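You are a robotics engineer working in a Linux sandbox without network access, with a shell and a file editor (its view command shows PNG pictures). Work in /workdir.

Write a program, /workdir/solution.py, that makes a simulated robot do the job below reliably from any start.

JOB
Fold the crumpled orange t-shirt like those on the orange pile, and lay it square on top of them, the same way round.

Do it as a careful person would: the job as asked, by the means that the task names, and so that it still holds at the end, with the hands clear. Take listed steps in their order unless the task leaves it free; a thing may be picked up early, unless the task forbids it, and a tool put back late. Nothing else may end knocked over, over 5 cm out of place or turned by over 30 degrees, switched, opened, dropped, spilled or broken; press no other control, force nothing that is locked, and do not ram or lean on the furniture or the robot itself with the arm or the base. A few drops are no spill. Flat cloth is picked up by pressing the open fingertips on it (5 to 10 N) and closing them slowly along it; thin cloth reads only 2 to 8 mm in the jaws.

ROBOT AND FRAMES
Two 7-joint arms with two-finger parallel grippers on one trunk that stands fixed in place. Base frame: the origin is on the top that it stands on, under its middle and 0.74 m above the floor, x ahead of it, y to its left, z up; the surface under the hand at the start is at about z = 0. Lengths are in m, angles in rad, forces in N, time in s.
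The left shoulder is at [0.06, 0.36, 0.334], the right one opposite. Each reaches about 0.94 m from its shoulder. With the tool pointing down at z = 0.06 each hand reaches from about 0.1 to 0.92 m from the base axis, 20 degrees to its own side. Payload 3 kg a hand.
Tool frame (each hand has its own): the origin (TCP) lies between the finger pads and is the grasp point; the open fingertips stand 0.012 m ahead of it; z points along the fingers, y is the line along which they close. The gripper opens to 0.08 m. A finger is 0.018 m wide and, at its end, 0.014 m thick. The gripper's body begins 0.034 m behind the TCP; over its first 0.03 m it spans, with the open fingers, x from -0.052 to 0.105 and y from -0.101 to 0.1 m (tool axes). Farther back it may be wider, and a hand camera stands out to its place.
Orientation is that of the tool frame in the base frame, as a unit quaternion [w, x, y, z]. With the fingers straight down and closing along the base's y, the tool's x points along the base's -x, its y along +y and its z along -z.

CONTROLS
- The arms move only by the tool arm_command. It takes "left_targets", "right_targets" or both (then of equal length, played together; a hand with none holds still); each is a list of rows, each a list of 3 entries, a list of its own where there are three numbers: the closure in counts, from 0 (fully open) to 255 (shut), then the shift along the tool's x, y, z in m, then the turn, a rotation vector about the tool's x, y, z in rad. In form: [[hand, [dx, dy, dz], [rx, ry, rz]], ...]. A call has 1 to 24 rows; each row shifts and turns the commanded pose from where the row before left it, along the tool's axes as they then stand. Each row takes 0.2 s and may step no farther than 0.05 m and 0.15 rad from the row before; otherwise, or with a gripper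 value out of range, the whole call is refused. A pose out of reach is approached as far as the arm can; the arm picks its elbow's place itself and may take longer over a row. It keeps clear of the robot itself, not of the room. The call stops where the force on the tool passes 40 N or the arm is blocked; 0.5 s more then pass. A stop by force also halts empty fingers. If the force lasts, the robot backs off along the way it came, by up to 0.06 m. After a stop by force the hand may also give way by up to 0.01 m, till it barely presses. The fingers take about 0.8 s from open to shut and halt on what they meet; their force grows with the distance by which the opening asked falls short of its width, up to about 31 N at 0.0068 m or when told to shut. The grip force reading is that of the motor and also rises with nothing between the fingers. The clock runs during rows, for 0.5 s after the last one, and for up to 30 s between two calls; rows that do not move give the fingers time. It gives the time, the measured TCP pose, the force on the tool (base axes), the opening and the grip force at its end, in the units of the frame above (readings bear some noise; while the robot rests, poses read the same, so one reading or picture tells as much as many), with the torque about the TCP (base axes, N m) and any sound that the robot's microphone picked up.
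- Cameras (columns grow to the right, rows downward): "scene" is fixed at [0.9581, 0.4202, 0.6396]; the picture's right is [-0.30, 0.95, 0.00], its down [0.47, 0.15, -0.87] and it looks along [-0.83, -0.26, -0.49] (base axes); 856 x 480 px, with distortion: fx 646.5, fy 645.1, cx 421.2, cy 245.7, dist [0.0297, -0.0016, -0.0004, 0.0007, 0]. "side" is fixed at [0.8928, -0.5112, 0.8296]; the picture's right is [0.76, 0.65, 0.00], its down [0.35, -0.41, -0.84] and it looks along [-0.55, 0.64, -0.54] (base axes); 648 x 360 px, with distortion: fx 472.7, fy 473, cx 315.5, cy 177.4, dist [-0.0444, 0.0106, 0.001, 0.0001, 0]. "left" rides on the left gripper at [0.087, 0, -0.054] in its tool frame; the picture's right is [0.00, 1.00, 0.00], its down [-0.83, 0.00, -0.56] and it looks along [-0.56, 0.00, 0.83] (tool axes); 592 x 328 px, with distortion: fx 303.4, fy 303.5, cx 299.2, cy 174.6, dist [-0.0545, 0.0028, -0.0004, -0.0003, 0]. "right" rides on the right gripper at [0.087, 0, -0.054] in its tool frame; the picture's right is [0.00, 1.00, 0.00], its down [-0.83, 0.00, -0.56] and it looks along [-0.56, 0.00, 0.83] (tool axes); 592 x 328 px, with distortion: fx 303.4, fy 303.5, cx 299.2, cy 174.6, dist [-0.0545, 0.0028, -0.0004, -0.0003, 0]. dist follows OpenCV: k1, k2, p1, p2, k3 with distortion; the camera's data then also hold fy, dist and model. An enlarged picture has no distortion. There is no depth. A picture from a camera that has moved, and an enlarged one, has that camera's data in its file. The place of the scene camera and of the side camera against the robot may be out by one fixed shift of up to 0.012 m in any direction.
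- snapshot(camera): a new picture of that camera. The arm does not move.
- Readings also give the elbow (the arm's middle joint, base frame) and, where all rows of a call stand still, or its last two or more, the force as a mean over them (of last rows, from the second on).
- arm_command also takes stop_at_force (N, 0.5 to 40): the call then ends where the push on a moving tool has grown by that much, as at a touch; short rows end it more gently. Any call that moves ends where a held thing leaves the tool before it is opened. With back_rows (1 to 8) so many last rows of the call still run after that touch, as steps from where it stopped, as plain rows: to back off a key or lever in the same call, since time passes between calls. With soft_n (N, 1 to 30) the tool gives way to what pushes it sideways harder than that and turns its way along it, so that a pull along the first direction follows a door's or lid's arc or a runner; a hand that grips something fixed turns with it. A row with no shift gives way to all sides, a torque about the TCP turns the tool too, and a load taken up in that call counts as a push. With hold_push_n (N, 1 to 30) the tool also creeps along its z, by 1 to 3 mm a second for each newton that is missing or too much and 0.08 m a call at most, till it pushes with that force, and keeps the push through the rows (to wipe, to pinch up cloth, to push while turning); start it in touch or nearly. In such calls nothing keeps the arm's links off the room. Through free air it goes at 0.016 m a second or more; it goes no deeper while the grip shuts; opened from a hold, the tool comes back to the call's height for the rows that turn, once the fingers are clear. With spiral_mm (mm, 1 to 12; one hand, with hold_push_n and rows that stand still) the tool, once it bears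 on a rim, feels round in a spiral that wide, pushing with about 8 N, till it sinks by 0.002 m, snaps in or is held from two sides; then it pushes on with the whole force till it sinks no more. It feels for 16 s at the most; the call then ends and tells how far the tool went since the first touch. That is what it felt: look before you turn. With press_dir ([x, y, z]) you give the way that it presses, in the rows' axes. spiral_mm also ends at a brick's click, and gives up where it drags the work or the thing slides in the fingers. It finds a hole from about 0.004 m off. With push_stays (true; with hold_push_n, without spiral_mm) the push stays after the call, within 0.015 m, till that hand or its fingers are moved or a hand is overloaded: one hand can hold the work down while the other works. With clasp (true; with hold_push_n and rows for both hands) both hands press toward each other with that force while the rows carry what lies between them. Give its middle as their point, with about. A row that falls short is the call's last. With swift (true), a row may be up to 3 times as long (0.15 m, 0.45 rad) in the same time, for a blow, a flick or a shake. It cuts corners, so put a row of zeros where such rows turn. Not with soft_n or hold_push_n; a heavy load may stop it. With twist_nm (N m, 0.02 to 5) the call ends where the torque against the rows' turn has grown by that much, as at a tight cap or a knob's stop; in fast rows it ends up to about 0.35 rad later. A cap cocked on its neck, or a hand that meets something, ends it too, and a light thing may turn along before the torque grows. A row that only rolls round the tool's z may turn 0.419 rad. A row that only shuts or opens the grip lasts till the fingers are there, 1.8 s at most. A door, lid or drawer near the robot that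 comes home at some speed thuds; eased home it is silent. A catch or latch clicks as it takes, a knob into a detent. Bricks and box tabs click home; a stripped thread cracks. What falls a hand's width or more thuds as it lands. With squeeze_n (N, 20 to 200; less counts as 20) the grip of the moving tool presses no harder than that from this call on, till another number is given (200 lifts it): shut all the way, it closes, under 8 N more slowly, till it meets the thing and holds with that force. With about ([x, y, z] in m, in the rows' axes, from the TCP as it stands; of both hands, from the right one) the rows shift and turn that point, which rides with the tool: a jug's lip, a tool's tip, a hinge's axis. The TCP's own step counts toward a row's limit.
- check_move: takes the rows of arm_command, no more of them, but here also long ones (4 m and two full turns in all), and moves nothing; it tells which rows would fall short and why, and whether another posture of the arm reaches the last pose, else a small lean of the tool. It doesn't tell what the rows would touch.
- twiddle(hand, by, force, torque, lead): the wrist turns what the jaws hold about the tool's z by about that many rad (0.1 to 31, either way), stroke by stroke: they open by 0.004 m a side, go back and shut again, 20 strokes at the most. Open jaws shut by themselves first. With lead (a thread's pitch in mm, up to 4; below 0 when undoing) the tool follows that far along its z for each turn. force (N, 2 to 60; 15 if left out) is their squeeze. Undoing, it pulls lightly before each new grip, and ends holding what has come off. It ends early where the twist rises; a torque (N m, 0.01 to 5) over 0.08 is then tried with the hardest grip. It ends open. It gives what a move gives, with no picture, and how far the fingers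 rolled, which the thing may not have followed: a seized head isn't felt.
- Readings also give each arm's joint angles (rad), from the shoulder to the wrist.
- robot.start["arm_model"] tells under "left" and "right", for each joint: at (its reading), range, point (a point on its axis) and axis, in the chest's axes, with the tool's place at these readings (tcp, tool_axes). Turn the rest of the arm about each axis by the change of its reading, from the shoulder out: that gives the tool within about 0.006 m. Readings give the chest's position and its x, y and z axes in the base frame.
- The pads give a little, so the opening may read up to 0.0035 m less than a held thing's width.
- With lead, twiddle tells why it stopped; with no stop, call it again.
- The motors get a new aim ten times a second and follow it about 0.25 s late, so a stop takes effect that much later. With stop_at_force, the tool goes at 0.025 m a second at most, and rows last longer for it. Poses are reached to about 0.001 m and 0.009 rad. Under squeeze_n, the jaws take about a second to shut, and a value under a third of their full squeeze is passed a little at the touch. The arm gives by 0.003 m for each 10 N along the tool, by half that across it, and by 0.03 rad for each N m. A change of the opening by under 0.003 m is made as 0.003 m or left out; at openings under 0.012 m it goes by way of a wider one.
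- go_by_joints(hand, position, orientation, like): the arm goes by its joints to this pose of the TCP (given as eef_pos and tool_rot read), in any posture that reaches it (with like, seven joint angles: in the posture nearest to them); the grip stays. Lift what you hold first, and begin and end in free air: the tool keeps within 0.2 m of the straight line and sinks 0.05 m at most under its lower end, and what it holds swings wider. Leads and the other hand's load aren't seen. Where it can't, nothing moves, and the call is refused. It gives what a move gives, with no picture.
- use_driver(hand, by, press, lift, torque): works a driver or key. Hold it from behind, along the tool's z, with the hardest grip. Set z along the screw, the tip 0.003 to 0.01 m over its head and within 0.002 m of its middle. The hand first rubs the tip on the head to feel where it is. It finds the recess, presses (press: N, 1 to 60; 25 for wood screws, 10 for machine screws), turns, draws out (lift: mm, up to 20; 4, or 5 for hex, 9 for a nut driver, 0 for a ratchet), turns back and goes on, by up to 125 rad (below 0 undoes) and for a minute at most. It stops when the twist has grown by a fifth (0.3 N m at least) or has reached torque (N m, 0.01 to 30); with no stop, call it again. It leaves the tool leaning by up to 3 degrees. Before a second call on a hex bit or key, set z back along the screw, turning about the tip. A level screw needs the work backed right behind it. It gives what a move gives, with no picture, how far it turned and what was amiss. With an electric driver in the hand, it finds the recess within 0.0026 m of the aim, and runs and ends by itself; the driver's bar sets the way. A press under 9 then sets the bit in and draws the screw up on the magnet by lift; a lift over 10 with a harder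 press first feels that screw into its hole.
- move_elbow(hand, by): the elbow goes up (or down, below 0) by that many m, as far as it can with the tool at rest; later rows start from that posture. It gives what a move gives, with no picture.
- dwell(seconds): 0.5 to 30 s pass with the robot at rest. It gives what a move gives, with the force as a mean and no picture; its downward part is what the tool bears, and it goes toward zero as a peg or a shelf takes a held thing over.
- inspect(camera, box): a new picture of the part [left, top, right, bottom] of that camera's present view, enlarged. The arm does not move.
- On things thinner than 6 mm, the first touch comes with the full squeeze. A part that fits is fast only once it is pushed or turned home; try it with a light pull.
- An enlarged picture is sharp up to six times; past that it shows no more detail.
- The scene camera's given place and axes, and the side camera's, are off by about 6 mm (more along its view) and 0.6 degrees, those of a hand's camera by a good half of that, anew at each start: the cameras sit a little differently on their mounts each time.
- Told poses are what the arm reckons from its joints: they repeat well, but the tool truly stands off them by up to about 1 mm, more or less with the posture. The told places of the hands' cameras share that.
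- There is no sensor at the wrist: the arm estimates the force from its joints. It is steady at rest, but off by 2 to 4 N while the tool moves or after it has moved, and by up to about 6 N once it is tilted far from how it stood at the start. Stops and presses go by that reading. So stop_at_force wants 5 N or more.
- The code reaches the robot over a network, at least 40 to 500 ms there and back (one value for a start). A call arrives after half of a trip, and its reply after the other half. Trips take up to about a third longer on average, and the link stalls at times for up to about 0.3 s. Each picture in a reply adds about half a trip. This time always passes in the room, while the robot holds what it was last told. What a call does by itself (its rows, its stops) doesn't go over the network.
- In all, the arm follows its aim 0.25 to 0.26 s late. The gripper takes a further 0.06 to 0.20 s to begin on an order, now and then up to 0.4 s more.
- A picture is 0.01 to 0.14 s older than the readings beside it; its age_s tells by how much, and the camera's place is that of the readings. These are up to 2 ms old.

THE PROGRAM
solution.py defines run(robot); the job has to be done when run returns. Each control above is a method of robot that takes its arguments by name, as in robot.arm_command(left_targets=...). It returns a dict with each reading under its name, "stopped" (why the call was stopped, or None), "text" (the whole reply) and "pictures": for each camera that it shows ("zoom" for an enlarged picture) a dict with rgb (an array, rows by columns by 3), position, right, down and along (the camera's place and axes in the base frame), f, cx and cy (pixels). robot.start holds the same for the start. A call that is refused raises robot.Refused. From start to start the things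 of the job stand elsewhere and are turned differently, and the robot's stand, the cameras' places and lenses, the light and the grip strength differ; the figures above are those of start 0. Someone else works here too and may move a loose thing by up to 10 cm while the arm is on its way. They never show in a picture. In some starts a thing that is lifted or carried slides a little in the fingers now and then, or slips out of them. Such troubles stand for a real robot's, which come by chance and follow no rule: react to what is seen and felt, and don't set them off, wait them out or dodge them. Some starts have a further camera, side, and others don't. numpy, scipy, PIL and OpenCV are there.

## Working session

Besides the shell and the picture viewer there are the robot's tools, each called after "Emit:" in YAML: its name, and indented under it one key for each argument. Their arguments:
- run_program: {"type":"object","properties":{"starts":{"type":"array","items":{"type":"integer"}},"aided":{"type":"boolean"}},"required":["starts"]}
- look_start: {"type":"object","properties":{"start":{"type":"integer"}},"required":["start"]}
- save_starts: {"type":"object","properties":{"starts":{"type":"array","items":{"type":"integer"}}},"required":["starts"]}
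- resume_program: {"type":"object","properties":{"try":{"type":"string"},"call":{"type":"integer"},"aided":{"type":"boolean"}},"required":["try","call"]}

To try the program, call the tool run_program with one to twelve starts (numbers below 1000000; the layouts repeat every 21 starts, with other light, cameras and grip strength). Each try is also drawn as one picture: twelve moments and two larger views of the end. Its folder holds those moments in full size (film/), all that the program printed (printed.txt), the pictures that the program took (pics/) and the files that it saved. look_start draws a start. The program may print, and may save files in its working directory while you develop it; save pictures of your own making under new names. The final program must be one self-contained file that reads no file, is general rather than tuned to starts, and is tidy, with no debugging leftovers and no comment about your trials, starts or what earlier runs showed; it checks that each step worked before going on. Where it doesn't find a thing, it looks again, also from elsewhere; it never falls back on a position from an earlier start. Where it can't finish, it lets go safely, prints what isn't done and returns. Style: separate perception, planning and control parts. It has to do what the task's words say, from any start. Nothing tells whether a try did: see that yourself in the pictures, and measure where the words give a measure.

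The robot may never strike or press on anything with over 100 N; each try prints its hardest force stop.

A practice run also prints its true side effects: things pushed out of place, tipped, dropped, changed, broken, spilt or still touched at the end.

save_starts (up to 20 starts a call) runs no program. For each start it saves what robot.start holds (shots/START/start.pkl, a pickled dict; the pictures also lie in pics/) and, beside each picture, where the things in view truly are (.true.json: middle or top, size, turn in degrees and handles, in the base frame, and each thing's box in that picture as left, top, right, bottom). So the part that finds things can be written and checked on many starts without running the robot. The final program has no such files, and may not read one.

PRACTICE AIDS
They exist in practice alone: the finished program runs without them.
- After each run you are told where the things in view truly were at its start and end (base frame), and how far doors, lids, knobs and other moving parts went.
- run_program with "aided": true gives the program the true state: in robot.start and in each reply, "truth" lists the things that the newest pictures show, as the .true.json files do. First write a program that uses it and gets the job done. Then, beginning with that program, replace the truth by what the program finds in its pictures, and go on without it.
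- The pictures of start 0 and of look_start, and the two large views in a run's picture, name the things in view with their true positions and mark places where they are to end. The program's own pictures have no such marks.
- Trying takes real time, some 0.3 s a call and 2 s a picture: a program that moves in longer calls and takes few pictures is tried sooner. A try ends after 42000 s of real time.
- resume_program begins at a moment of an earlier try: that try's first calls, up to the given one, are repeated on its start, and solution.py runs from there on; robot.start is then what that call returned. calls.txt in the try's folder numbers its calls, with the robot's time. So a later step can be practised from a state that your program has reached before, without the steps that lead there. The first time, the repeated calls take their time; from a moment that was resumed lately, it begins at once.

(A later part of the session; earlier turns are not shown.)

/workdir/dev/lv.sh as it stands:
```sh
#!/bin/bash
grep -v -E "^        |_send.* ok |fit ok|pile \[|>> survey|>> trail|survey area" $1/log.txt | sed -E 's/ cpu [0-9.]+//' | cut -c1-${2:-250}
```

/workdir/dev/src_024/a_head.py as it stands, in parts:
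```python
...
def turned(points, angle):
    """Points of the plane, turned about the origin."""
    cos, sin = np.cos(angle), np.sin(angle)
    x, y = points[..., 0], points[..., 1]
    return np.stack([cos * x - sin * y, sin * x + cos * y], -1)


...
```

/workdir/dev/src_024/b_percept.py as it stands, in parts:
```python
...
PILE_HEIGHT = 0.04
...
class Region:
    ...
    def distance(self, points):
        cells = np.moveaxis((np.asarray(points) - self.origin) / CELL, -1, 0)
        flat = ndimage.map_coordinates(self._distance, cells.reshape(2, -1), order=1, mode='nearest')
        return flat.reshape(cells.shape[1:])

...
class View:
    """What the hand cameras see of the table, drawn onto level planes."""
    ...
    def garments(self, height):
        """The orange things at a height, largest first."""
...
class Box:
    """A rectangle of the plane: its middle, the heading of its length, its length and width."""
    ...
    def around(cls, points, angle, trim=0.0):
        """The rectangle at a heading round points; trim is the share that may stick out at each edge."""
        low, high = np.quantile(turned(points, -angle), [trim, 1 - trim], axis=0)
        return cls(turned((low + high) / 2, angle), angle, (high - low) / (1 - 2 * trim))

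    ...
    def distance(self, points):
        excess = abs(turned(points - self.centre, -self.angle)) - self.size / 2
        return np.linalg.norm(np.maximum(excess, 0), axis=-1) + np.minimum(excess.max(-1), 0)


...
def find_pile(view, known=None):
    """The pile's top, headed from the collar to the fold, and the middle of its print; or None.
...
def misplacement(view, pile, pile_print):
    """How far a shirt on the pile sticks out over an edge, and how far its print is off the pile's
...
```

```bash
cd /workdir; for s in 76 83 43 47 42; do echo "=== $s"; dev/lv.sh runs/024_start$s 150 | grep -v "spread \|>> tuck\|TOP" | head -70; done
```

```text
=== 76
>> untangle t=4.2
   trail length 0.439 tail [0.387, -0.146]
   trail length 0.466 tail [0.428, -0.118]
   _send 4 rows t=55.4 real=1761 SHORT stopped in row 4 (left hand): the force on the tool changed by as much as was asked; the c {'stop_at_force': 5}
   stretch short by 0.046
>> untangle t=62.1
   trail length 0.532 tail [0.376, -0.055]
   _send 3 rows t=94.9 real=2586 SHORT stopped in row 3 (right hand): the force on the tool changed by as much as was asked; the  {'stop_at_force': 5}
   stretch short by 0.045
   __init__ area 0.62 open 0 misfit 4.0 uneven 9 left -1 teal 0.00 lie [0.34, -0.0, 4.67, 1.63, 0.29, 0.04, 0.0, 0.06] [('h', 1, [0.328, -0.162], 0.3)
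>> lay_again t=110.2
   stretch short by 0.000
   __init__ area 0.70 open 0 misfit 10.2 uneven 6 left -1 teal 0.89 lie [0.54, 0.01, 3.17, 1.67, 0.15, -0.0, -0.0, -0.11] [('h', 1, [0.306, 0.002], 12
>> lay_again t=135.6
   _send 1 rows t=155.8 real=3551 SHORT stopped in row 1 (left hand): the force on the tool changed by as much as was asked; the c {'stop_at_force': 5
   stretch short by 0.041
   __init__ area 0.55 open 0 misfit 4.2 uneven 16 left -1 teal 0.55 lie [0.24, 0.22, 3.12, 0.02, -0.06, 0.06, 0.03, 0.45] [('h', 1, [0.59, 0.144], 0.1
>> lay_again t=163.0
>> untangle t=163.0
   trail length 0.520 tail [0.511, -0.077]
   trail length 0.387 tail [0.51, -0.218]
   trail length 0.510 tail [0.383, -0.077]
   stretch short by 0.000
   __init__ area 0.63 open 0 misfit 5.0 uneven 23 left -1 teal 0.71 lie [0.49, 0.13, 4.06, 2.21, 0.12, 0.02, -0.01, -0.12] [('h', 1, [0.3, -0.032], 21
>> lay_again t=254.3
   stretch short by 0.000
   __init__ area 0.76 open 0 misfit 4.7 uneven 18 left 1 teal 0.50 lie [0.67, 0.01, 1.58, 1.57, 0.36, 0.03, -0.01, -0.0] [('h', 1, [0.684, 0.178], 0.3
>> lay_again t=278.2
   stretch short by 0.000
   __init__ area 0.88 open 1 misfit 0.4 uneven 7 left 1 teal 0.96 lie [0.71, 0.01, 1.6, 0.0, 1.0, 0.03, 0.0, 0.0] [('h', 1, [0.71, 0.18], 0.0), ('h', 
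   tuck middle [0.239, -0.009] up [-0.999, -0.039]
   tuck middle [0.235, -0.033] up [-0.999, -0.039]
   tuck_sides strip [0.479, -0.004] -176.6 [0.472, 0.19] out 0.010 widths [[94, 97], [98, 98], [93, 93], [90, 91], [93, 87]]
>> place t=359.6
   onto_pile {'left': [0.469, 0.07], 'right': [0.478, -0.084]} [0.0, 0.032]
   check None
>> pat
   check None
=== 83
>> untangle t=5.0
   trail length 0.463 tail [0.403, -0.153]
   trail length 0.399 tail [0.433, -0.215]
   trail length 0.322 tail [0.449, -0.298]
   trail length 0.424 tail [0.414, -0.193]
   trail length 0.352 tail [0.464, -0.271]
   _send 5 rows t=134.7 real=3562 SHORT stopped in row 4 (left hand): the force on the tool changed by as much as was asked; the c {'stop_at_force': 5
   stretch short by 0.130
>> untangle t=144.9
   trail length 0.446 tail [0.394, -0.172]
   trail length 0.373 tail [0.361, -0.247]
   trail length 0.471 tail [0.363, -0.15]
   _send 4 rows t=217.6 real=5669 SHORT stopped in row 3 (right hand): the force on the tool changed by as much as was asked; the  {'stop_at_force': 5
   stretch short by 0.110
>> untangle t=224.6
   trail length 0.462 tail [0.417, -0.155]
   trail length 0.461 tail [0.439, -0.155]
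   _send 4 rows t=276.7 real=7403 SHORT stopped in row 4 (right hand): the force on the tool changed by as much as was asked; the  {'stop_at_force': 5
   stretch short by 0.078
   __init__ area 0.46 open 0 misfit 3.6 uneven 12 left 1 teal 0.00 lie [0.5, -0.18, 5.53, 0.77, 0.12, 0.08, -0.0, 0.19] [('h', 1, [0.62, -0.266], 2.8)
>> lay_again t=284.3
>> untangle t=284.3
   trail length 0.442 tail [0.378, -0.178]
   trail length 0.484 tail [0.377, -0.134]
   _send 4 rows t=337.7 real=8744 SHORT stopped in row 4 (right hand): the force on the tool changed by as much as was asked; the  {'stop_at_force': 5
   stretch short by 0.033
   __init__ area 0.62 open 0 misfit 2.5 uneven 7 left -1 teal 0.88 lie [0.51, -0.18, 5.38, 0.91, 0.1, 0.04, 0.01, -0.04] [('h', 1, [0.628, -0.31], 1.0
>> lay_again t=348.1
   stretch short by 0.000
   __init__ area 0.79 open 1 misfit 8.4 uneven 70 left 1 teal 0.40 lie [0.65, -0.0, 1.62, -0.0, 1.0, 0.03, 0.0, 0.0] [('h', 1, [0.618, 0.154], 1.1), (
>> lay_again t=372.4
   stretch short by 0.000
   _send 9 rows t=395.4 real=9629 SHORT stopped in row 1 (left hand): the force on the tool passed its limit at 49 N (the readings {}
   __init__ area 0.90 open 1 misfit 0.2 uneven 2 left 1 teal 0.96 lie [0.63, 0.01, 1.57, 0.0, 1.0, 0.03, 0.0, 0.0] [('h', 1, [0.612, 0.168], 0.9), ('h
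   tuck middle [0.154, 0.012] up [-1.0, 0.022]
   tuck middle [0.152, -0.01] up [-1.0, 0.022]
   tuck_sides strip [0.395, 0.004] 179.0 [0.47, 0.191] out 0.009 widths [[99, 102], [95, 99], [89, 94], [94, 87], [95, 87]]
>> place t=447.0
   onto_pile {'left': [0.393, 0.079], 'right': [0.39, -0.071]} [0.0, 0.0]
   check None
>> pat
   check None
=== 43
>> untangle t=3.2
   trail length 0.460 tail [0.379, -0.158]
   trail length 0.430 tail [0.469, -0.19]
   trail length 0.520 tail [0.385, -0.099]
   _send 3 rows t=70.4 real=1968 SHORT stopped in row 3 (right hand): the force on the tool changed by as much as was asked; the  {'stop_at_force': 5}
   stretch short by 0.067
   __init__ area 0.67 open 0 misfit 3.9 uneven 6 left 1 teal 0.94 lie [0.31, -0.01, 4.71, 1.57, 0.32, 0.03, 0.01, 0.1] [('h', 1, [0.338, -0.17], 1.4),
>> lay_again t=78.8
   stretch short by 0.000
   __init__ area 0.82 open 1 misfit 3.3 uneven 31 left 1 teal 0.90 lie [0.43, -0.31, -0.05, 0.0, 1.0, 0.03, 0.0, 0.0] [('h', 1, [0.582, -0.278], 1.7),
>> lay_again t=103.1
   stretch short by 0.000
   __init__ area 0.74 open 1 misfit 6.4 uneven 31 left 1 teal 0.84 lie [0.73, -0.0, 1.47, 0.0, 1.0, 0.03, 0.0, 0.0] [('h', 1, [0.702, 0.17], 2.0), ('h
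>> lay_again t=137.0
>> untangle t=137.0
   trail length 0.378 tail [0.381, -0.243]
   trail length 0.462 tail [0.476, -0.155]
   _send 4 rows t=192.5 real=4356 SHORT stopped in row 4 (right hand): the force on the tool changed by as much as was asked; the  {'stop_at_force': 5
   stretch short by 0.081
   __init__ area 0.57 open 0 misfit 2.4 uneven 20 left -1 teal 0.00 lie [0.5, -0.21, 5.88, 0.39, 0.11, 0.06, -0.01, -0.03] [('h', 1, [0.612, -0.258], 
>> lay_again t=198.5
   stretch short by 0.000
   __init__ area 0.60 open 0 misfit 5.3 uneven 16 left -1 teal 0.75 lie [0.51, 0.13, 3.35, 1.34, 0.24, 0.02, 0.08, 0.31] [('h', 1, [0.316, 0.11], 25.3
>> lay_again t=222.2
   stretch short by 0.000
   __init__ area 0.58 open 0 misfit 6.0 uneven 19 left 1 teal 0.46 lie [0.52, -0.1, 5.28, 1.05, 0.13, 0.05, 0.05, 0.26] [('h', 1, [0.614, -0.234], 8.9
>> lay_again t=244.5
   stretch short by 0.000
   __init__ area 0.72 open 0 misfit 3.4 uneven -1 left 1 teal 0.00 lie [0.32, 0.01, 4.69, 1.56, 0.34, 0.03, -0.0, 0.0] [('h', 1, [0.336, -0.158], 1.5)
>> lay_again t=265.7
   stretch short by 0.000
   __init__ area 0.84 open 1 misfit 1.4 uneven 13 left -1 teal 0.00 lie [0.41, -0.31, 6.27, 0.0, 1.0, 0.03, 0.0, 0.0] [('h', 1, [0.578, -0.286], 0.5),
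>> lay_again t=287.5
   stretch short by 0.000
   __init__ area 0.76 open 1 misfit 2.6 uneven 15 left 1 teal 0.85 lie [0.74, 0.01, 1.61, 0.0, 1.0, 0.03, 0.0, 0.0] [('h', 1, [0.696, 0.176], 2.3), ('
   tuck middle [0.283, -0.005] up [-0.999, -0.033]
   tuck middle [0.287, -0.031] up [-0.999, -0.033]
   tuck middle [0.288, -0.054] up [-0.999, -0.033]
   tuck_sides strip [0.51, -0.037] -176.9 [0.436, 0.193] out 0.020 widths [[96, 109], [94, 97], [95, 90], [97, 87], [97, 80]]
>> place t=372.8
   onto_pile {'left': [0.519, 0.038], 'right': [0.527, -0.112]} [0.0, 0.0]
   check None
>> pat
   check None
=== 47
>> untangle t=1.7
   trail length 0.495 tail [0.383, -0.123]
   trail length 0.525 tail [0.453, -0.091]
   stretch short by 0.000
>> untangle t=71.7
   trail length 0.477 tail [0.403, -0.14]
   trail length 0.459 tail [0.465, -0.16]
   trail length 0.459 tail [0.442, -0.159]
   _send 4 rows t=140.8 real=3384 SHORT stopped in row 4 (left hand): the force on the tool changed by as much as was asked; the c {'stop_at_force': 5
   stretch short by 0.085
>> untangle t=150.0
   trail length 0.368 tail [0.392, -0.251]
   trail length 0.510 tail [0.416, -0.107]
   stretch short by 0.000
   __init__ area 0.61 open 0 misfit 3.0 uneven 10 left 1 teal 0.00 lie [0.56, 0.15, 3.79, 2.42, 0.08, 0.03, 0.02, 0.09] [('h', 1, [0.426, 0.092], 11.1
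>> lay_again t=206.7
   _send 1 rows t=223.4 real=5376 SHORT stopped in row 1 (right hand): the force on the tool changed by as much as was asked; the  {'stop_at_force': 5
   stretch short by 0.041
   __init__ area 0.73 open 0 misfit 5.6 uneven 2 left 1 teal 0.26 lie [0.32, -0.02, 4.73, 1.61, 0.35, -0.0, 0.0, 0.17] [('h', 1, [0.35, -0.186], 2.2),
>> lay_again t=234.9
   stretch short by 0.000
   __init__ area 0.86 open 1 misfit 0.9 uneven 12 left 1 teal 0.96 lie [0.43, -0.29, 6.23, 0.0, 1.0, 0.03, 0.0, 0.0] [('h', 1, [0.582, -0.272], 1.4), 
>> lay_again t=261.0
   stretch short by 0.000
   __init__ area 0.83 open 1 misfit 2.0 uneven 19 left 1 teal 0.93 lie [0.7, 0.01, 1.55, 0.0, 1.0, 0.03, 0.0, 0.0] [('h', 1, [0.668, 0.166], 1.0), ('h
>> lay_again t=290.7
>> untangle t=290.7
   trail length 0.520 tail [0.437, -0.097]
   _send 3 rows t=329.1 real=7596 SHORT stopped in row 3 (right hand): the force on the tool changed by as much as was asked; the  {'stop_at_force': 5
   stretch short by 0.020
   __init__ area 0.57 open 0 misfit 2.1 uneven 8 left 1 teal 0.11 lie [0.51, 0.21, 3.61, 2.76, 0.11, 0.04, -0.01, 0.01] [('h', 1, [0.356, 0.128], 0.4)
>> lay_again t=338.1
   _send 1 rows t=355.1 real=8131 SHORT stopped in row 1 (left hand): the force on the tool changed by as much as was asked; the c {'stop_at_force': 5
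   stretch short by 0.025
   _send 11 rows t=362.1 real=8289 SHORT None {}
   _send 6 rows t=363.2 real=8292 SHORT None {}
   _send 5 rows t=364.1 real=8295 SHORT None {}
   __init__ area 0.70 open 0 misfit 3.9 uneven 2 left 1 teal 0.00 lie [0.58, -0.1, 1.5, 1.53, 0.28, 0.0, 0.06, 0.34] [('h', 1, [0.61, 0.102], 5.2), ('
>> lay_again t=370.6
   stretch short by 0.000
   __init__ area 0.75 open 0 misfit 10.3 uneven 27 left 1 teal 0.00 lie [0.52, -0.08, 2.71, 1.87, 0.08, -0.0, 0.02, 0.19] [('h', 1, [0.316, -0.018], 1
>> lay_again t=397.8
   _send 1 rows t=415.0 real=9017 SHORT stopped in row 1 (left hand): the force on the tool changed by as much as was asked; the c {'stop_at_force': 5
   stretch short by 0.024
   __init__ area 0.71 open 0 misfit 3.4 uneven 9 left 1 teal 0.00 lie [0.62, -0.07, 1.49, 1.61, 0.34, 0.01, 0.03, -0.12] [('h', 1, [0.642, 0.092], 0.3
>> lay_again t=422.3
   stretch short by 0.000
   __init__ area 0.89 open 1 misfit 0.4 uneven 5 left 1 teal 0.94 lie [0.68, -0.01, 1.54, 0.0, 1.0, 0.03, 0.0, 0.0] [('h', 1, [0.664, 0.158], 0.4), ('
   tuck middle [0.204, 0.008] up [-1.0, 0.022]
   tuck middle [0.2, -0.016] up [-1.0, 0.022]
   tuck_sides strip [0.45, 0.001] 180.0 [0.477, 0.185] out 0.010 widths [[94, 98], [92, 92], [92, 92], [90, 88], [92, 87]]
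>> place t=491.4
   onto_pile {'left': [0.442, 0.076], 'right': [0.442, -0.074]} [0.0, 0.0]
   check None
>> pat
   check None
=== 42
>> untangle t=4.5
   trail length 0.493 tail [0.379, -0.126]
   trail length 0.510 tail [0.434, -0.105]
   stretch short by 0.000
   __init__ area 0.62 open 0 misfit 2.0 uneven 4 left -1 teal 0.82 lie [0.52, -0.16, 5.57, 0.81, 0.11, 0.02, -0.01, -0.01] [('h', 1, [0.634, -0.256], 
>> lay_again t=68.3
   _send 1 rows t=89.1 real=2450 SHORT stopped in row 1 (left hand): the force on the tool changed by as much as was asked; the c {'stop_at_force': 5}
   stretch short by 0.029
   __init__ area 0.85 open 1 misfit 4.0 uneven 42 left 1 teal 0.75 lie [0.69, 0.03, 1.62, 0.0, 1.0, 0.03, 0.0, 0.0] [('h', 1, [0.652, 0.182], 1.4), ('
>> lay_again t=96.1
   _send 1 rows t=114.4 real=2856 SHORT stopped in row 1 (left hand): the force on the tool changed by as much as was asked; the c {'stop_at_force': 5
   stretch short by 0.031
   __init__ area 0.86 open 1 misfit 0.6 uneven 7 left 1 teal 0.88 lie [0.68, -0.0, 1.52, 0.0, 1.0, 0.03, 0.0, 0.0] [('h', 1, [0.676, 0.156], 0.4), ('h
   tuck middle [0.212, 0.02] up [-0.998, 0.055]
   tuck middle [0.209, -0.006] up [-0.998, 0.055]
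   tuck_sides strip [0.454, -0.002] 178.6 [0.473, 0.189] out 0.012 widths [[96, 105], [94, 96], [89, 88], [93, 80], [95, 76]]
>> place t=167.4
   onto_pile {'left': [0.449, 0.074], 'right': [0.446, -0.076]} [0.0, 0.0]
   check None
>> pat
   check None
```

```bash
cd /workdir; awk '/lay_again t=372.4/{f=1} f' runs/024_start83/log.txt | cut -c1-330 | head -42; echo; awk '/lay_again t=338.1/{f=1} f' runs/024_start47/log.txt | grep -v own_corners| cut -c1-200 | head -40; sed -n 1,400p runs/024_start53/calls.txt | awk 'NR>=74 && NR<=125' | cut -c1-260
```

```text
>> lay_again t=372.4
   spread {'left': [0.601, 0.14], 'right': [0.615, -0.166]} 0.312 [[0.11, 0.0], [0.61, 0.0]] cpu 0.0
   fit ok cost 0.0 worst [0.0, 0.0, 0.0, 0.0, 0.0, 0.0, 0.0, 0.0] at leg 8.0 cpu 0.7
   _send 11 rows t=378.5 real=9328 ok {}
        l p=[0.601, 0.14, 0.016] F=[-1.2, -3.0, 0.1] w=0.0500 q=[0.6, 0.7, -0.2, 2.0, 0.2, 0.5, -2.2]
        r p=[0.615, -0.165, 0.018] F=[0.7, -0.1, 0.6] w=0.0500 q=[0.4, 0.7, -0.1, 2.0, 0.1, 0.5, -2.2]
        [{'top_z': 0.041, 'own_corners': [[0.634, -0.185, 0.008], [0.621, 0.162, 0.007], [0.242, 0.25, 0.005], [0.245, -0.249, 0.009]], 'neck': [0.241, 0.011, 0.002]}] cpu 0.0
   _send 5 rows t=385.1 real=9449 ok {'hold_push_n': 7}
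        l p=[0.602, 0.138, 0.015] F=[-1.0, -3.4, 6.7] w=0.0037 q=[0.6, 0.7, -0.2, 2.0, 0.2, 0.5, -2.2]
        r p=[0.616, -0.164, 0.015] F=[1.3, 2.2, 7.1] w=0.0041 q=[0.4, 0.7, -0.1, 2.0, 0.1, 0.4, -2.2]
        [{'top_z': 0.04, 'own_corners': [[0.634, -0.184, 0.019], [0.618, 0.157, 0.014], [0.251, 0.252, 0.008], [0.254, -0.249, 0.009]], 'neck': [0.24, 0.012, 0.002]}] cpu 0.1
   _send 9 rows t=387.8 real=9499 ok {}
        l p=[0.322, 0.136, 0.522] F=[-2.2, -1.7, -0.8] w=0.0033 q=[0.8, -0.7, -0.0, 2.2, -0.0, 1.6, -0.9]
        r p=[0.323, -0.136, 0.524] F=[2.6, 0.9, 0.9] w=0.0041 q=[0.6, -0.6, 0.1, 2.2, 0.1, 1.6, -0.9]
        [{'top_z': 0.529, 'own_corners': [[0.319, -0.162, 0.529], [0.314, 0.159, 0.519], [0.295, 0.206, 0.138], [0.351, -0.112, 0.148]], 'neck': [0.299, 0.004, 0.066]}] cpu 0.0
   _send 1 rows t=389.4 real=9520 ok {'stop_at_force': 5}
        l p=[0.322, 0.156, 0.522] F=[0.9, -3.1, -0.6] w=0.0033 q=[0.7, -0.7, -0.1, 2.2, -0.0, 1.6, -0.9]
        r p=[0.324, -0.155, 0.524] F=[1.5, 2.5, 0.8] w=0.0041 q=[0.6, -0.7, 0.1, 2.2, 0.0, 1.6, -1.0]
        [{'top_z': 0.529, 'own_corners': [[0.319, -0.182, 0.529], [0.315, 0.18, 0.517], [0.336, 0.167, 0.131], [0.348, -0.167, 0.148]], 'neck': [0.307, 0.0, 0.069]}] cpu 0.0
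   stretch short by 0.000 cpu 0.0
   _send 20 rows t=394.1 real=9603 ok {}
        l p=[0.608, 0.155, 0.018] F=[-1.0, -2.1, 0.9] w=0.0033 q=[0.4, 0.7, -0.1, 1.8, 0.2, 0.9, -1.8]
        r p=[0.608, -0.156, 0.019] F=[0.1, 0.2, 1.3] w=0.0041 q=[0.3, 0.7, 0.0, 1.8, 0.1, 0.9, -1.7]
        [{'top_z': 0.023, 'own_corners': [[0.617, -0.182, 0.021], [0.613, 0.172, 0.003], [0.271, 0.142, 0.001], [0.288, -0.135, 0.001]], 'neck': [0.162, 0.013, 0.002]}] cpu 0.1
   _send 9 rows t=395.4 real=9629 SHORT stopped in row 1 (left hand): the force on the tool passed its limit at 49 N (the readings {}
        l p=[0.604, 0.159, 0.02] F=[-0.4, -0.5, 0.7] w=0.0274 q=[0.4, 0.7, -0.1, 1.8, 0.2, 0.9, -1.8]
        r p=[0.607, -0.158, 0.021] F=[-1.3, -2.0, 5.6] w=0.0344 q=[0.3, 0.7, 0.0, 1.8, 0.1, 0.9, -1.7]
        [{'top_z': 0.024, 'own_corners': [[0.629, -0.171, 0.009], [0.611, 0.165, 0.001], [0.271, 0.142, 0.001], [0.289, -0.135, 0.001]], 'neck': [0.162, 0.013, 0.002]}] cpu 0.0
>> survey t=395.4
   fit ok cost 0.0 worst [0.0, 0.0, 0.0, 0.0, 0.0, 0.0, 0.0, 0.0] at leg 1.0 cpu 0.4
   _send 9 rows t=399.4 real=9661 ok {}
        l p=[0.364, 0.198, 0.64] F=[-0.2, -0.2, -0.6] w=0.0799 q=[0.5, -0.3, -0.1, 1.5, 0.1, 2.2, 0.5]
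        r p=[0.364, -0.198, 0.638] F=[1.8, -2.2, 1.1] w=0.0799 q=[0.2, -0.3, 0.1, 1.5, 0.2, 2.2, 0.4]
        [{'top_z': 0.023, 'own_corners': [[0.633, -0.173, 0.006], [0.614, 0.163, 0.002], [0.271, 0.142, 0.001], [0.289, -0.135, 0.001]], 'neck': [0.162, 0.013, 0.002]}] cpu 0.0
   pile [0.273, 0.528] 1.0 [0.228, 0.19] print [0.338, 0.518]
   survey area 0.90 cpu 1.0
   __init__ area 0.90 open 1 misfit 0.2 uneven 2 left 1 teal 0.96 lie [0.63, 0.01, 1.57, 0.0, 1.0, 0.03, 0.0, 0.0] [('h', 1, [0.612, 0.168], 0.9), ('h', -1, [0.628, -0.168], 0.0), ('s', 1, [0.27, 0.206], 13.6), ('s', -1, [0.32, -0.202], 8.3)] cpu 0.3
>> tuck_sides t=399.4
>> tuck t=399.4
   fit ok cost 1.2 worst [0.1, 0.0, 0.0, 0.0, 0.0, 0.0, 0.0, 0.0] at leg 11.0 cpu 0.9
   fit ok cost 0.1 worst [0.1, 0.0, 0.0, 0.0, 0.0, 0.0, 0.0, 0.0] at leg 6.0 cpu 0.4
   _send 13 rows t=406.4 real=9692 ok {}

>> lay_again t=338.1
   spread {'left': [0.598, 0.266], 'right': [0.377, 0.121]} 0.312 [[0.42, 0.24], [0.42, -0.26]] cpu 0.0
   fit ok cost 1.4 worst [0.0, 0.0, 0.2, 0.0, 0.0, 0.0, 0.0, 0.0] at leg 10.0 cpu 1.1
   _send 9 rows t=344.1 real=7772 ok {}
        l p=[0.598, 0.267, 0.022] F=[0.8, -1.0, -0.3] w=0.0500 q=[0.4, 0.6, -0.2, 2.2, 0.3, 0.4, -1.9]
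        r p=[0.377, 0.122, 0.022] F=[0.2, -0.7, 0.2] w=0.0500 q=[0.8, 0.6, 0.2, 2.1, -0.3, 0.4, 1.5]
   _send 5 rows t=350.6 real=7990 ok {'hold_push_n': 7}
        l p=[0.599, 0.267, 0.012] F=[-2.8, -0.1, 7.0] w=0.0047 q=[0.4, 0.6, -0.2, 2.2, 0.3, 0.4, -2.0]
        r p=[0.378, 0.124, 0.015] F=[0.5, 0.0, 6.8] w=0.0040 q=[0.8, 0.7, 0.2, 2.1, -0.3, 0.4, 1.5]
   _send 10 rows t=353.4 real=8082 ok {}
        l p=[0.284, 0.1, 0.523] F=[1.1, -0.5, 0.0] w=0.0045 q=[0.5, -0.7, 0.2, 2.2, 0.1, 1.6, 0.7]
        r p=[0.557, 0.1, 0.521] F=[-1.8, -0.4, -0.9] w=0.0040 q=[0.2, 0.5, 0.9, 1.0, -0.4, 1.7, -2.2]
   _send 1 rows t=355.1 real=8131 SHORT stopped in row 1 (left hand): the force on the tool changed by as much as was asked; the c {'stop_at_force': 5}
        l p=[0.27, 0.1, 0.524] F=[4.3, 0.1, -1.4] w=0.0045 q=[0.5, -0.7, 0.2, 2.2, 0.2, 1.6, 0.8]
        r p=[0.572, 0.101, 0.521] F=[-4.0, -1.2, -0.3] w=0.0040 q=[0.3, 0.6, 0.8, 0.9, -0.5, 1.7, -2.2]
   stretch short by 0.025 cpu 0.1
   _send 18 rows t=359.5 real=8247 ok {}
        l p=[0.275, -0.265, 0.02] F=[3.5, 0.2, 0.5] w=0.0045 q=[0.8, 1.0, 0.4, 1.5, -0.3, 1.0, 1.8]
        r p=[0.564, -0.267, 0.021] F=[-2.0, -1.5, -0.5] w=0.0040 q=[-0.6, 0.7, 0.6, 2.3, -0.3, 0.4, -2.5]
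   _send 11 rows t=362.1 real=8289 SHORT None {}
        l p=[0.294, -0.141, 0.275] F=[0.6, -1.3, 1.9] w=0.0798 q=[0.5, 0.2, 0.6, 1.9, 0.0, 1.2, 1.5]
        r p=[0.496, -0.241, 0.335] F=[-0.5, -1.6, -0.2] w=0.0800 q=[-0.9, -0.3, 1.0, 2.2, 0.4, 1.4, -1.8]
>> survey t=362.1
   fit ok cost 0.0 worst [0.0, 0.0, 0.0, 0.0, 0.0, 0.0, 0.0, 0.0] at leg 0.3 cpu 0.2
   _send 6 rows t=363.2 real=8292 SHORT None {}
        l p=[0.303, -0.097, 0.32] F=[0.1, -0.6, -0.4] w=0.0798 q=[0.4, 0.1, 0.6, 2.0, 0.1, 1.3, 1.3]
        r p=[0.474, -0.235, 0.386] F=[0.0, -1.7, -0.5] w=0.0800 q=[-0.9, -0.5, 1.0, 2.2, 0.5, 1.6, -1.6]
   _send 5 rows t=364.1 real=8295 SHORT None {}
        l p=[0.306, -0.084, 0.335] F=[0.6, -3.4, 0.3] w=0.0798 q=[0.4, 0.0, 0.6, 2.0, 0.2, 1.3, 1.3]
        r p=[0.452, -0.228, 0.436] F=[-1.1, -0.8, -1.5] w=0.0800 q=[-0.9, -0.6, 0.9, 2.1, 0.5, 1.7, -1.3]
>> survey t=364.1
   fit ok cost 0.0 worst [0.0, 0.0, 0.0, 0.0, 0.0, 0.0, 0.0, 0.0] at leg 0.5 cpu 0.1
   _send 4 rows t=366.5 real=8303 ok {}
        l p=[0.361, 0.199, 0.64] F=[3.3, 0.0, 2.8] w=0.0798 q=[0.2, -0.3, 0.1, 1.5, 0.2, 2.2, 0.4]
        r p=[0.362, -0.201, 0.64] F=[-0.6, -1.6, -0.9] w=0.0800 q=[-1.2, -0.7, 0.8, 1.5, 0.5, 2.5, -0.2]
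   pile [0.321, 0.478] -0.0 [0.23, 0.192] print [0.386, 0.471]
   survey area 0.70 cpu 1.2
   __init__ area 0.70 open 0 misfit 3.9 uneven 2 left 1 teal 0.00 lie [0.58, -0.1, 1.5, 1.53, 0.28, 0.0, 0.06, 0.34] [('h', 1, [0.61, 0.102], 5.2), ('h', -1, [0.57, -0.278], 0.0), ('s', 1, [0.514, 0.1
>> lay_again t=370.6
   spread {'left': [0.589, 0.095], 'right': [0.553, -0.264]} 0.312 [[0.16, 0.0], [0.66, 0.0]] cpu 0.0
74 240.6 s arm_command
75 242.2 s arm_command
76 245.6 s arm_command
77 248.6 s arm_command
78 251.1 s go_by_joints
79 251.3 s snapshot
80 251.8 s snapshot
81 263.4 s arm_command
82 266.8 s arm_command
83 269.6 s arm_command
84 271.0 s arm_command
85 273.5 s arm_command
86 278.0 s arm_command
87 286.5 s arm_command
88 290.3 s go_by_joints
89 290.6 s snapshot
90 291.0 s snapshot
91 296.1 s arm_command
92 299.3 s arm_command
93 302.1 s arm_command
94 305.9 s arm_command
95 306.2 s snapshot
96 310.6 s arm_command
97 317.2 s arm_command
98 320.1 s arm_command
99 324.8 s arm_command
100 328.3 s arm_command
101 331.6 s arm_command
102 333.8 s go_by_joints
103 334.1 s snapshot
104 334.5 s snapshot
105 345.1 s arm_command
106 351.7 s arm_command
107 355.4 s arm_command
108 356.5 s arm_command
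109 358.1 s arm_command
110 363.0 s arm_command
111 366.1 s arm_command
112 368.6 s arm_command
113 369.6 s arm_command
114 370.6 s arm_command
115 371.9 s arm_command
116 372.9 s arm_command
117 373.9 s arm_command
118 375.1 s arm_command
119 376.1 s arm_command
120 377.1 s arm_command
121 378.4 s arm_command
122 379.4 s arm_command
123 380.4 s arm_command
124 381.7 s arm_command
125 382.7 s arm_command
```

```bash
cd /workdir; ls runs/024_start53/film; cat dev/pk.py; cat dev/f3.py; cat dev/ed.py
```

```text
00_0s.png
01_22s.png
02_49s.png
03_67s.png
04_94s.png
05_111s.png
06_146s.png
07_178s.png
08_224s.png
09_267s.png
10_345s.png
11_394s.png
"""top views of the pile before / after placing: pk.py run dirs"""
import sys; sys.path.insert(0,'/workdir/dev')
from tp import *
ims=[]
for d in sys.argv[1:]:
    tops=[c for c in map(load,sorted(glob.glob(d+'/pics/*_left.png'))) if c['along'][2]<-.99 and abs(c['position'][2]-.59)<.05]
    pile=None
    for c in tops:
        v=View([c]); r=find_pile(v)
        if pile is None: pile=r; continue
        if r and abs(r[0].size-pile[0].size).max()<.003 and abs(r[0].centre-pile[0].centre).max()<.002 and abs(r[1]-pile[1]).max()<.002: continue
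        b=pile[0]; box=(b.centre[0]-.16,b.centre[0]+.16,b.centre[1]-.16,b.centre[1]+.16); res=.0007
        im=np.ascontiguousarray(np.clip(geo.ortho(c,*box,res=res,z=.058)*1.15,0,255).astype(np.uint8)); P=lambda p:(int((box[3]-p[1])/res),int((box[1]-p[0])/res))
        for m,col in((0,(0,255,255)),(.025,(255,0,255))): cv2.polylines(im,[np.array([P(b.point(a*(b.size[0]/2+m),g*(b.size[1]/2+m))) for a,g in((1,1),(1,-1),(-1,-1),(-1,1))])],True,col,1)
        cv2.circle(im,P(pile[1]),3,(255,255,0),-1)
        for region in v.garments(.058):
            if region.distance(b.centre)<0:
                W=[[int(1e3*region.reach(b.point(x,0),direction(b.angle+g*np.pi/2),.005)) for x in(-.09,-.05,0,.05,.09)] for g in(1,-1)]
                L=[[int(1e3*region.reach(b.point(0,y),direction(b.angle+g),.005)) for y in(.08,.05,0,-.05,-.08)] for g in(np.pi,0)]
                print(d[-11:],'pile',b.centre.round(3),round(np.degrees(b.angle),1),b.size.round(3),'left',W[0],'right',W[1],'near',L[0],'far',L[1])
        cv2.putText(im,d.split('/')[-1],(4,14),0,.5,(255,255,255),1); ims.append(cv2.resize(im,(456,456)))
sheet(ims,'/workdir/pics/o.png',n=min(4 if len(ims)!=6 else 3,len(ims)))
exec(open('/workdir/dev/feas.py').read())
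def sp(p,a): return Spot.at_corner(np.array(p),direction(np.radians(a)))
for px,py in eval(sys.argv[1]):
    P=planner(px,py); e=P.course_ahead(BY_DIAGONAL).end; dx,dy=e-[.61,0]
    A={'left':sp([.61+dx,.285+dy],-120),'right':sp([.298+dx,-.134+dy],35)}
    B_={'left':sp([.29+dx,.134+dy],-35),'right':sp([.62+dx,-.29+dy],120)}
    for nm,S in (('A',A),('B',B_)):
        for c in P.courses(BY_SLEEVES,1): fit(P.spread(S,{},BY_SLEEVES,c),P,f'{px} {py} {nm} back {c.start.round(2)} {c.end.round(2)}',len(sys.argv)>2)
    x,y=P.course_back(BY_SLEEVES).end+[.345,0]
    S={'left':sp([x,y+.175],-135),'right':sp([x,y-.175],135)}
    for c in P.courses(BY_HEM,1): fit(P.spread(S,{},BY_HEM,c),P,f'{px} {py} hem far {c.start.round(2)} {c.end.round(2)}',len(sys.argv)>2)
    x,y=P.course_ahead(BY_SLEEVES).end-[.345,0]
    S={'left':sp([x,y+.175],-45),'right':sp([x,y-.175],45)}
    for c in P.courses(BY_HEM,-1):
        fit(P.spread(S,{},BY_HEM,c),P,f'{px} {py} hem near across {c.start.round(2)} {c.end.round(2)}',len(sys.argv)>2)
        w=c.way[1]; x,y=c.end; S2={'left':sp([x-w*.17,y],-w*90+45*w*w*(1 if w>0 else -1)*(1 if w>0 else -1) if w>0 else 135),'right':sp([x+w*.17,y],-135 if w>0 else 45)}
        fit(P.spread(S2,{},BY_HEM,P.course_ahead(BY_HEM)),P,f'{px} {py} hem near across {c.start.round(2)} then ahead',len(sys.argv)>2)
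A,B,C,D,E=['/workdir/src/'+n for n in('a_head.py','b_percept.py','c_plan.py','d_control.py','e_job.py')]
def sub(p,a,b):
    s=open(p).read(); assert s.count(a)==1,(p,a,s.count(a)); open(p,'w').write(s.replace(a,b))
def cut(p,a,z,b):
    s=open(p).read(); assert s.count(a)==1,(p,a,s.count(a)); i=s.index(a); j=s.index(z,i) if z else len(s); open(p,'w').write(s[:i]+b+s[j:])
```

```bash
cd /workdir; cat dev/tp.py; cat dev/feas.py; cat > dev/pr.py <<'EOF'
"""protrusion numbers of packets: pr.py run dirs"""
import sys; sys.path.insert(0,'/workdir/dev')
from tp import *
for d in sys.argv[1:]:
    tops=[c for c in map(load,sorted(glob.glob(d+'/pics/*_left.png'))) if c['along'][2]<-.99 and abs(c['position'][2]-.59)<.05]
    pile=None
    for c in tops:
        v=View([c]); r=find_pile(v)
        if pile is None: pile=r; continue
        if r and abs(r[0].size-pile[0].size).max()<.003 and abs(r[0].centre-pile[0].centre).max()<.002 and abs(r[1]-pile[1]).max()<.002: continue
        b=pile[0]
        for top in v.garments(PILE_HEIGHT+.015):
            if top.distance(b.centre)<0:
                out=[]
                for trim in (.02,.05,.1):
                    box=Box.around(top.points,b.angle,trim=trim); p=turned(top.outline-box.centre,-b.angle)
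                    out.append((np.r_[-p.min(0),p.max(0)]-np.tile(box.size/2,2)).round(3).tolist())
                print(d[5:].ljust(15),'size',box.size.round(3),'mis',np.round(misplacement(v,*pile),3),*out)
EOF
python3 dev/pr.py runs/02[1-4]_*
```

```text
import sys,glob,os,re,time; sys.path.insert(0,'/workdir/dev')
import geo
exec(open('/workdir/src/a_head.py').read()+open('/workdir/src/b_percept.py').read())
def load(f):
    c=geo.load(f); return {k:(np.array(v) if isinstance(v,list) else v) for k,v in c.items()}
BOX=(0.06,0.76,-0.45,0.45)
def px(p,box=BOX): return (int((box[3]-p[1])/0.002),int((box[1]-p[0])/0.002))
def draw(pics,S=None,pile=None,box=BOX,label=''):
    A,B=geo.ortho(pics[0],*box,res=0.002,z=.005),geo.ortho(pics[1],*box,res=0.002,z=.005); w=A.shape[1]//2; im=np.ascontiguousarray(np.hstack([A[:,:w],B[:,w:]]))
    if pile is not None: cv2.polylines(im,[np.array([px(pile.point(a*pile.size[0]/2,b*pile.size[1]/2),box) for a,b in((1,1),(1,-1),(-1,-1),(-1,1))])],True,(0,255,255),1)
    if S is not None:
        cv2.polylines(im,[np.array([px(p,box) for p in creased(S.lie,SHIRT.samples(300))])],True,(0,0,255),1)
        for name in('hem','sleeve'):
            for sg in(1,-1):
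                c=S.corner(name,sg); col=(0,255,0) if c.doubt<5 else (255,0,0); cv2.circle(im,px(c.point,box),4,col,1); cv2.putText(im,name[0]+('?' if not S.left else 'L' if sg==S.left else 'R'),px(c.point-c.inward*.03,box),0,.45,col,1)
        label+=' mis %.1f un %.0f loss %.0f A %.2f'%(S.misfit*1e3,S.unevenness()*1e3,S.lie[5]*1e3,S.region.area/SHIRT.area)
    cv2.putText(im,label,(4,14),0,0.45,(255,255,255),1); return im
def sheet(ims,f,n=4):
    ims=ims+[ims[0]*0]*(-len(ims)%n); cv2.imwrite(f,np.vstack([np.hstack(ims[i:i+n]) for i in range(0,len(ims),n)])[:,:,::-1])
def looks(d):
    for f in sorted(glob.glob(d+'/pics/*_left.png')):
        n=int(os.path.basename(f)[:3]); g=f'{d}/pics/{n+1:03d}_right.png'
        if n and os.path.exists(g):
            p=[load(f),load(g)]
            if min(c['position'][2] for c in p)>0.5: yield n,p
if __name__=='__main__':
    ims=[]
    for d in sys.argv[2:]:
        pile=None
        for n,pics in looks(d):
            t=time.time(); v=View(pics); r=find_pile(v); pile=r[0] if r else pile; t1=time.time()
            sh=find_shirt(v,pile or Box(np.array([.35,.6]),0,np.array([.25,.25]))); t2=time.time(); S=Shirt(*sh) if sh else None
            print(d[-8:],n,r and (r[0].centre.round(3),round(np.degrees(r[0].angle),1),r[0].size.round(3)),'%.2f %.2f %.2f'%(t1-t,t2-t1,time.time()-t2))
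            if sh and sh[0].area>.035 or not sh: ims.append(draw(pics,S,pile,label=f'{d.split("start")[-1][-3:]}/{n}'))
    sheet(ims,sys.argv[1])
import sys,time; sys.path.insert(0,'/workdir/dev')
import mock,kin
exec(''.join(open(f'/workdir/src/{f}.py').read() for f in('a_head','b_percept','c_plan')))
SI=mock.SIDES
def setup():
    q={}
    for k,key in Planner.look_keys().items():
        p=key.wanted; q[k]=kin.ik(k,p[:3],attitude(p[3],p[4:]))[0]
    start={'arm_model':{k:mock.arm_model(k,q[k]) for k in SI},'chest position':[0,0,.334],'chest axes':np.eye(3).tolist()}
    return ArmModel(start),np.array([mock.reading(k,q[k]) for k in SI]),[Planner.look_keys()[k].wanted for k in SI]
M,J,P0=setup()
def planner(px,py):
    pile=Box(np.array([px,py]),0.0,np.array([.235,.205]))
    c=TABLE_CELLS; return Planner(pile,Region((c[...,0]<px+.37)&(c[...,1]>py-1.05)&(c[...,1]<py+.14)))
_t=RouteFitter._troubles
def _tt(s,p):
    s.last=_t(s,p); return s.last
RouteFitter._troubles=_tt
def fit(route,pl,label='',show=False):
    t=time.time(); f=RouteFitter(M,route,P0,J,pl.pile); ok=f.fit(); tr=f.last[0]
    print(label,'ok  ' if ok else 'NONE','cost %.1f'%route.cost,tr.max(0).round(1).tolist(),'leg %.1f/%d'%(f.times[tr.max(1).argmax()],len(route.legs)),'cpu %.1f'%(time.time()-t),flush=True)
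    if show:
        for l in route.legs: print('   ',l.stage,{k[0]:v.round(2).tolist() for k,v in l.poses.items()})
    return ok
LAY=[(.37,.38),(.37,.48),(.37,.58),(.32,.38),(.32,.33),(.32,.48),(.32,.53),(.27,.53)]
021_start26     size [0.215 0.203] mis [0.023 0.035] [0.01, 0.005, 0.002, 0.005] [0.011, 0.006, 0.002, 0.006] [0.011, 0.007, 0.003, 0.007]
021_start27     size [0.227 0.215] mis [0.01  0.018] [0.009, 0.008, -0.001, 0.004] [0.011, 0.009, 0.001, 0.005] [0.011, 0.009, 0.001, 0.005]
021_start31     size [0.227 0.231] mis [0.027 0.009] [0.009, 0.011, 0.002, 0.005] [0.01, 0.013, 0.002, 0.008] [0.011, 0.013, 0.004, 0.01]
021_start44     size [0.227 0.212] mis [0.016 0.006] [0.007, 0.008, 0.003, 0.006] [0.009, 0.009, 0.005, 0.009] [0.009, 0.009, 0.005, 0.011]
021_start55     size [0.227 0.215] mis [0.018 0.011] [0.005, 0.006, 0.003, 0.016] [0.006, 0.007, 0.004, 0.023] [0.007, 0.007, 0.007, 0.025]
021_start62     size [0.222 0.211] mis [0.012 0.008] [0.004, 0.008, 0.001, 0.005] [0.006, 0.011, 0.002, 0.007] [0.007, 0.012, 0.003, 0.008]
022_start25     size [0.228 0.202] mis [0.004 0.009] [0.009, 0.006, 0.001, 0.006] [0.011, 0.006, 0.003, 0.008] [0.011, 0.006, 0.003, 0.008]
022_start28     size [0.227 0.21 ] mis [0.01  0.007] [0.012, 0.009, 0.002, 0.006] [0.013, 0.011, 0.003, 0.007] [0.012, 0.012, 0.003, 0.007]
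022_start30     size [0.231 0.213] mis [0.016 0.014] [0.008, 0.006, 0.002, 0.005] [0.008, 0.007, 0.003, 0.007] [0.008, 0.008, 0.004, 0.008]
022_start33     size [0.229 0.213] mis [0.017 0.005] [0.01, 0.009, 0.003, 0.007] [0.011, 0.011, 0.004, 0.011] [0.01, 0.011, 0.005, 0.012]
022_start36     size [0.225 0.21 ] mis [0.01  0.009] [0.009, 0.012, 0.001, 0.006] [0.009, 0.015, 0.003, 0.007] [0.009, 0.015, 0.004, 0.009]
022_start38     size [0.23  0.209] mis [0.008 0.006] [0.009, 0.006, 0.001, 0.005] [0.01, 0.008, 0.002, 0.007] [0.01, 0.008, 0.003, 0.008]
023_start17005  size [0.23  0.205] mis [0.016 0.008] [0.007, 0.005, 0.004, 0.008] [0.007, 0.006, 0.006, 0.012] [0.007, 0.007, 0.008, 0.014]
023_start218    size [0.222 0.212] mis [0.016 0.006] [0.009, 0.012, 0.003, 0.008] [0.011, 0.015, 0.005, 0.009] [0.01, 0.019, 0.006, 0.011]
023_start333    size [0.226 0.213] mis [0.025 0.012] [0.014, 0.005, 0.002, 0.011] [0.015, 0.006, 0.002, 0.016] [0.016, 0.006, 0.004, 0.017]
023_start333    size [0.226 0.21 ] mis [0.017 0.012] [0.008, 0.01, 0.002, 0.008] [0.009, 0.012, 0.003, 0.01] [0.009, 0.012, 0.005, 0.011]
023_start4529   size [0.228 0.2  ] mis [0.006 0.01 ] [0.01, 0.007, 0.002, 0.005] [0.01, 0.01, 0.002, 0.006] [0.01, 0.01, 0.003, 0.006]
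023_start506    size [0.225 0.216] mis [0.019 0.01 ] [0.01, 0.003, 0.003, 0.007] [0.011, 0.004, 0.004, 0.008] [0.012, 0.005, 0.003, 0.009]
023_start90025  size [0.225 0.197] mis [0.016 0.007] [0.008, 0.008, 0.004, 0.008] [0.007, 0.008, 0.005, 0.014] [0.006, 0.01, 0.005, 0.014]
024_start42     size [0.225 0.195] mis [0.004 0.01 ] [0.009, 0.01, 0.003, 0.004] [0.011, 0.012, 0.005, 0.004] [0.009, 0.013, 0.005, 0.005]
024_start42     size [0.228 0.195] mis [0.006 0.009] [0.009, 0.008, 0.001, 0.006] [0.011, 0.01, 0.003, 0.006] [0.009, 0.011, 0.003, 0.007]
024_start43     size [0.222 0.214] mis [0.018 0.015] [0.012, 0.021, 0.002, 0.006] [0.013, 0.025, 0.003, 0.008] [0.013, 0.025, 0.004, 0.008]
024_start43     size [0.223 0.215] mis [0.018 0.015] [0.013, 0.02, 0.002, 0.007] [0.013, 0.024, 0.003, 0.009] [0.013, 0.025, 0.004, 0.009]
024_start47     size [0.23  0.198] mis [0.007 0.003] [0.01, 0.005, 0.001, 0.006] [0.01, 0.006, 0.002, 0.008] [0.01, 0.006, 0.002, 0.008]
024_start47     size [0.23  0.198] mis [0.008 0.002] [0.01, 0.005, 0.002, 0.008] [0.01, 0.006, 0.002, 0.009] [0.009, 0.006, 0.003, 0.009]
024_start76     size [0.227 0.207] mis [0.012 0.011] [0.011, 0.01, 0.005, 0.008] [0.013, 0.013, 0.007, 0.007] [0.013, 0.015, 0.007, 0.009]
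024_start76     size [0.23 0.21] mis [0.01  0.011] [0.011, 0.008, 0.003, 0.006] [0.012, 0.011, 0.004, 0.007] [0.013, 0.013, 0.005, 0.007]
024_start83     size [0.228 0.202] mis [0.016 0.001] [0.007, 0.012, 0.003, 0.004] [0.008, 0.016, 0.004, 0.004] [0.008, 0.017, 0.005, 0.005]
024_start83     size [0.228 0.203] mis [0.016 0.002] [0.006, 0.015, 0.002, 0.004] [0.008, 0.018, 0.003, 0.005] [0.008, 0.019, 0.004, 0.006]
```

```bash
cd /workdir; python3 dev/pk.py runs/024_start43 runs/024_start83 runs/023_start218 runs/021_start55 runs/022_start36 runs/023_start333 >/dev/null
```

```text
(no output)
```

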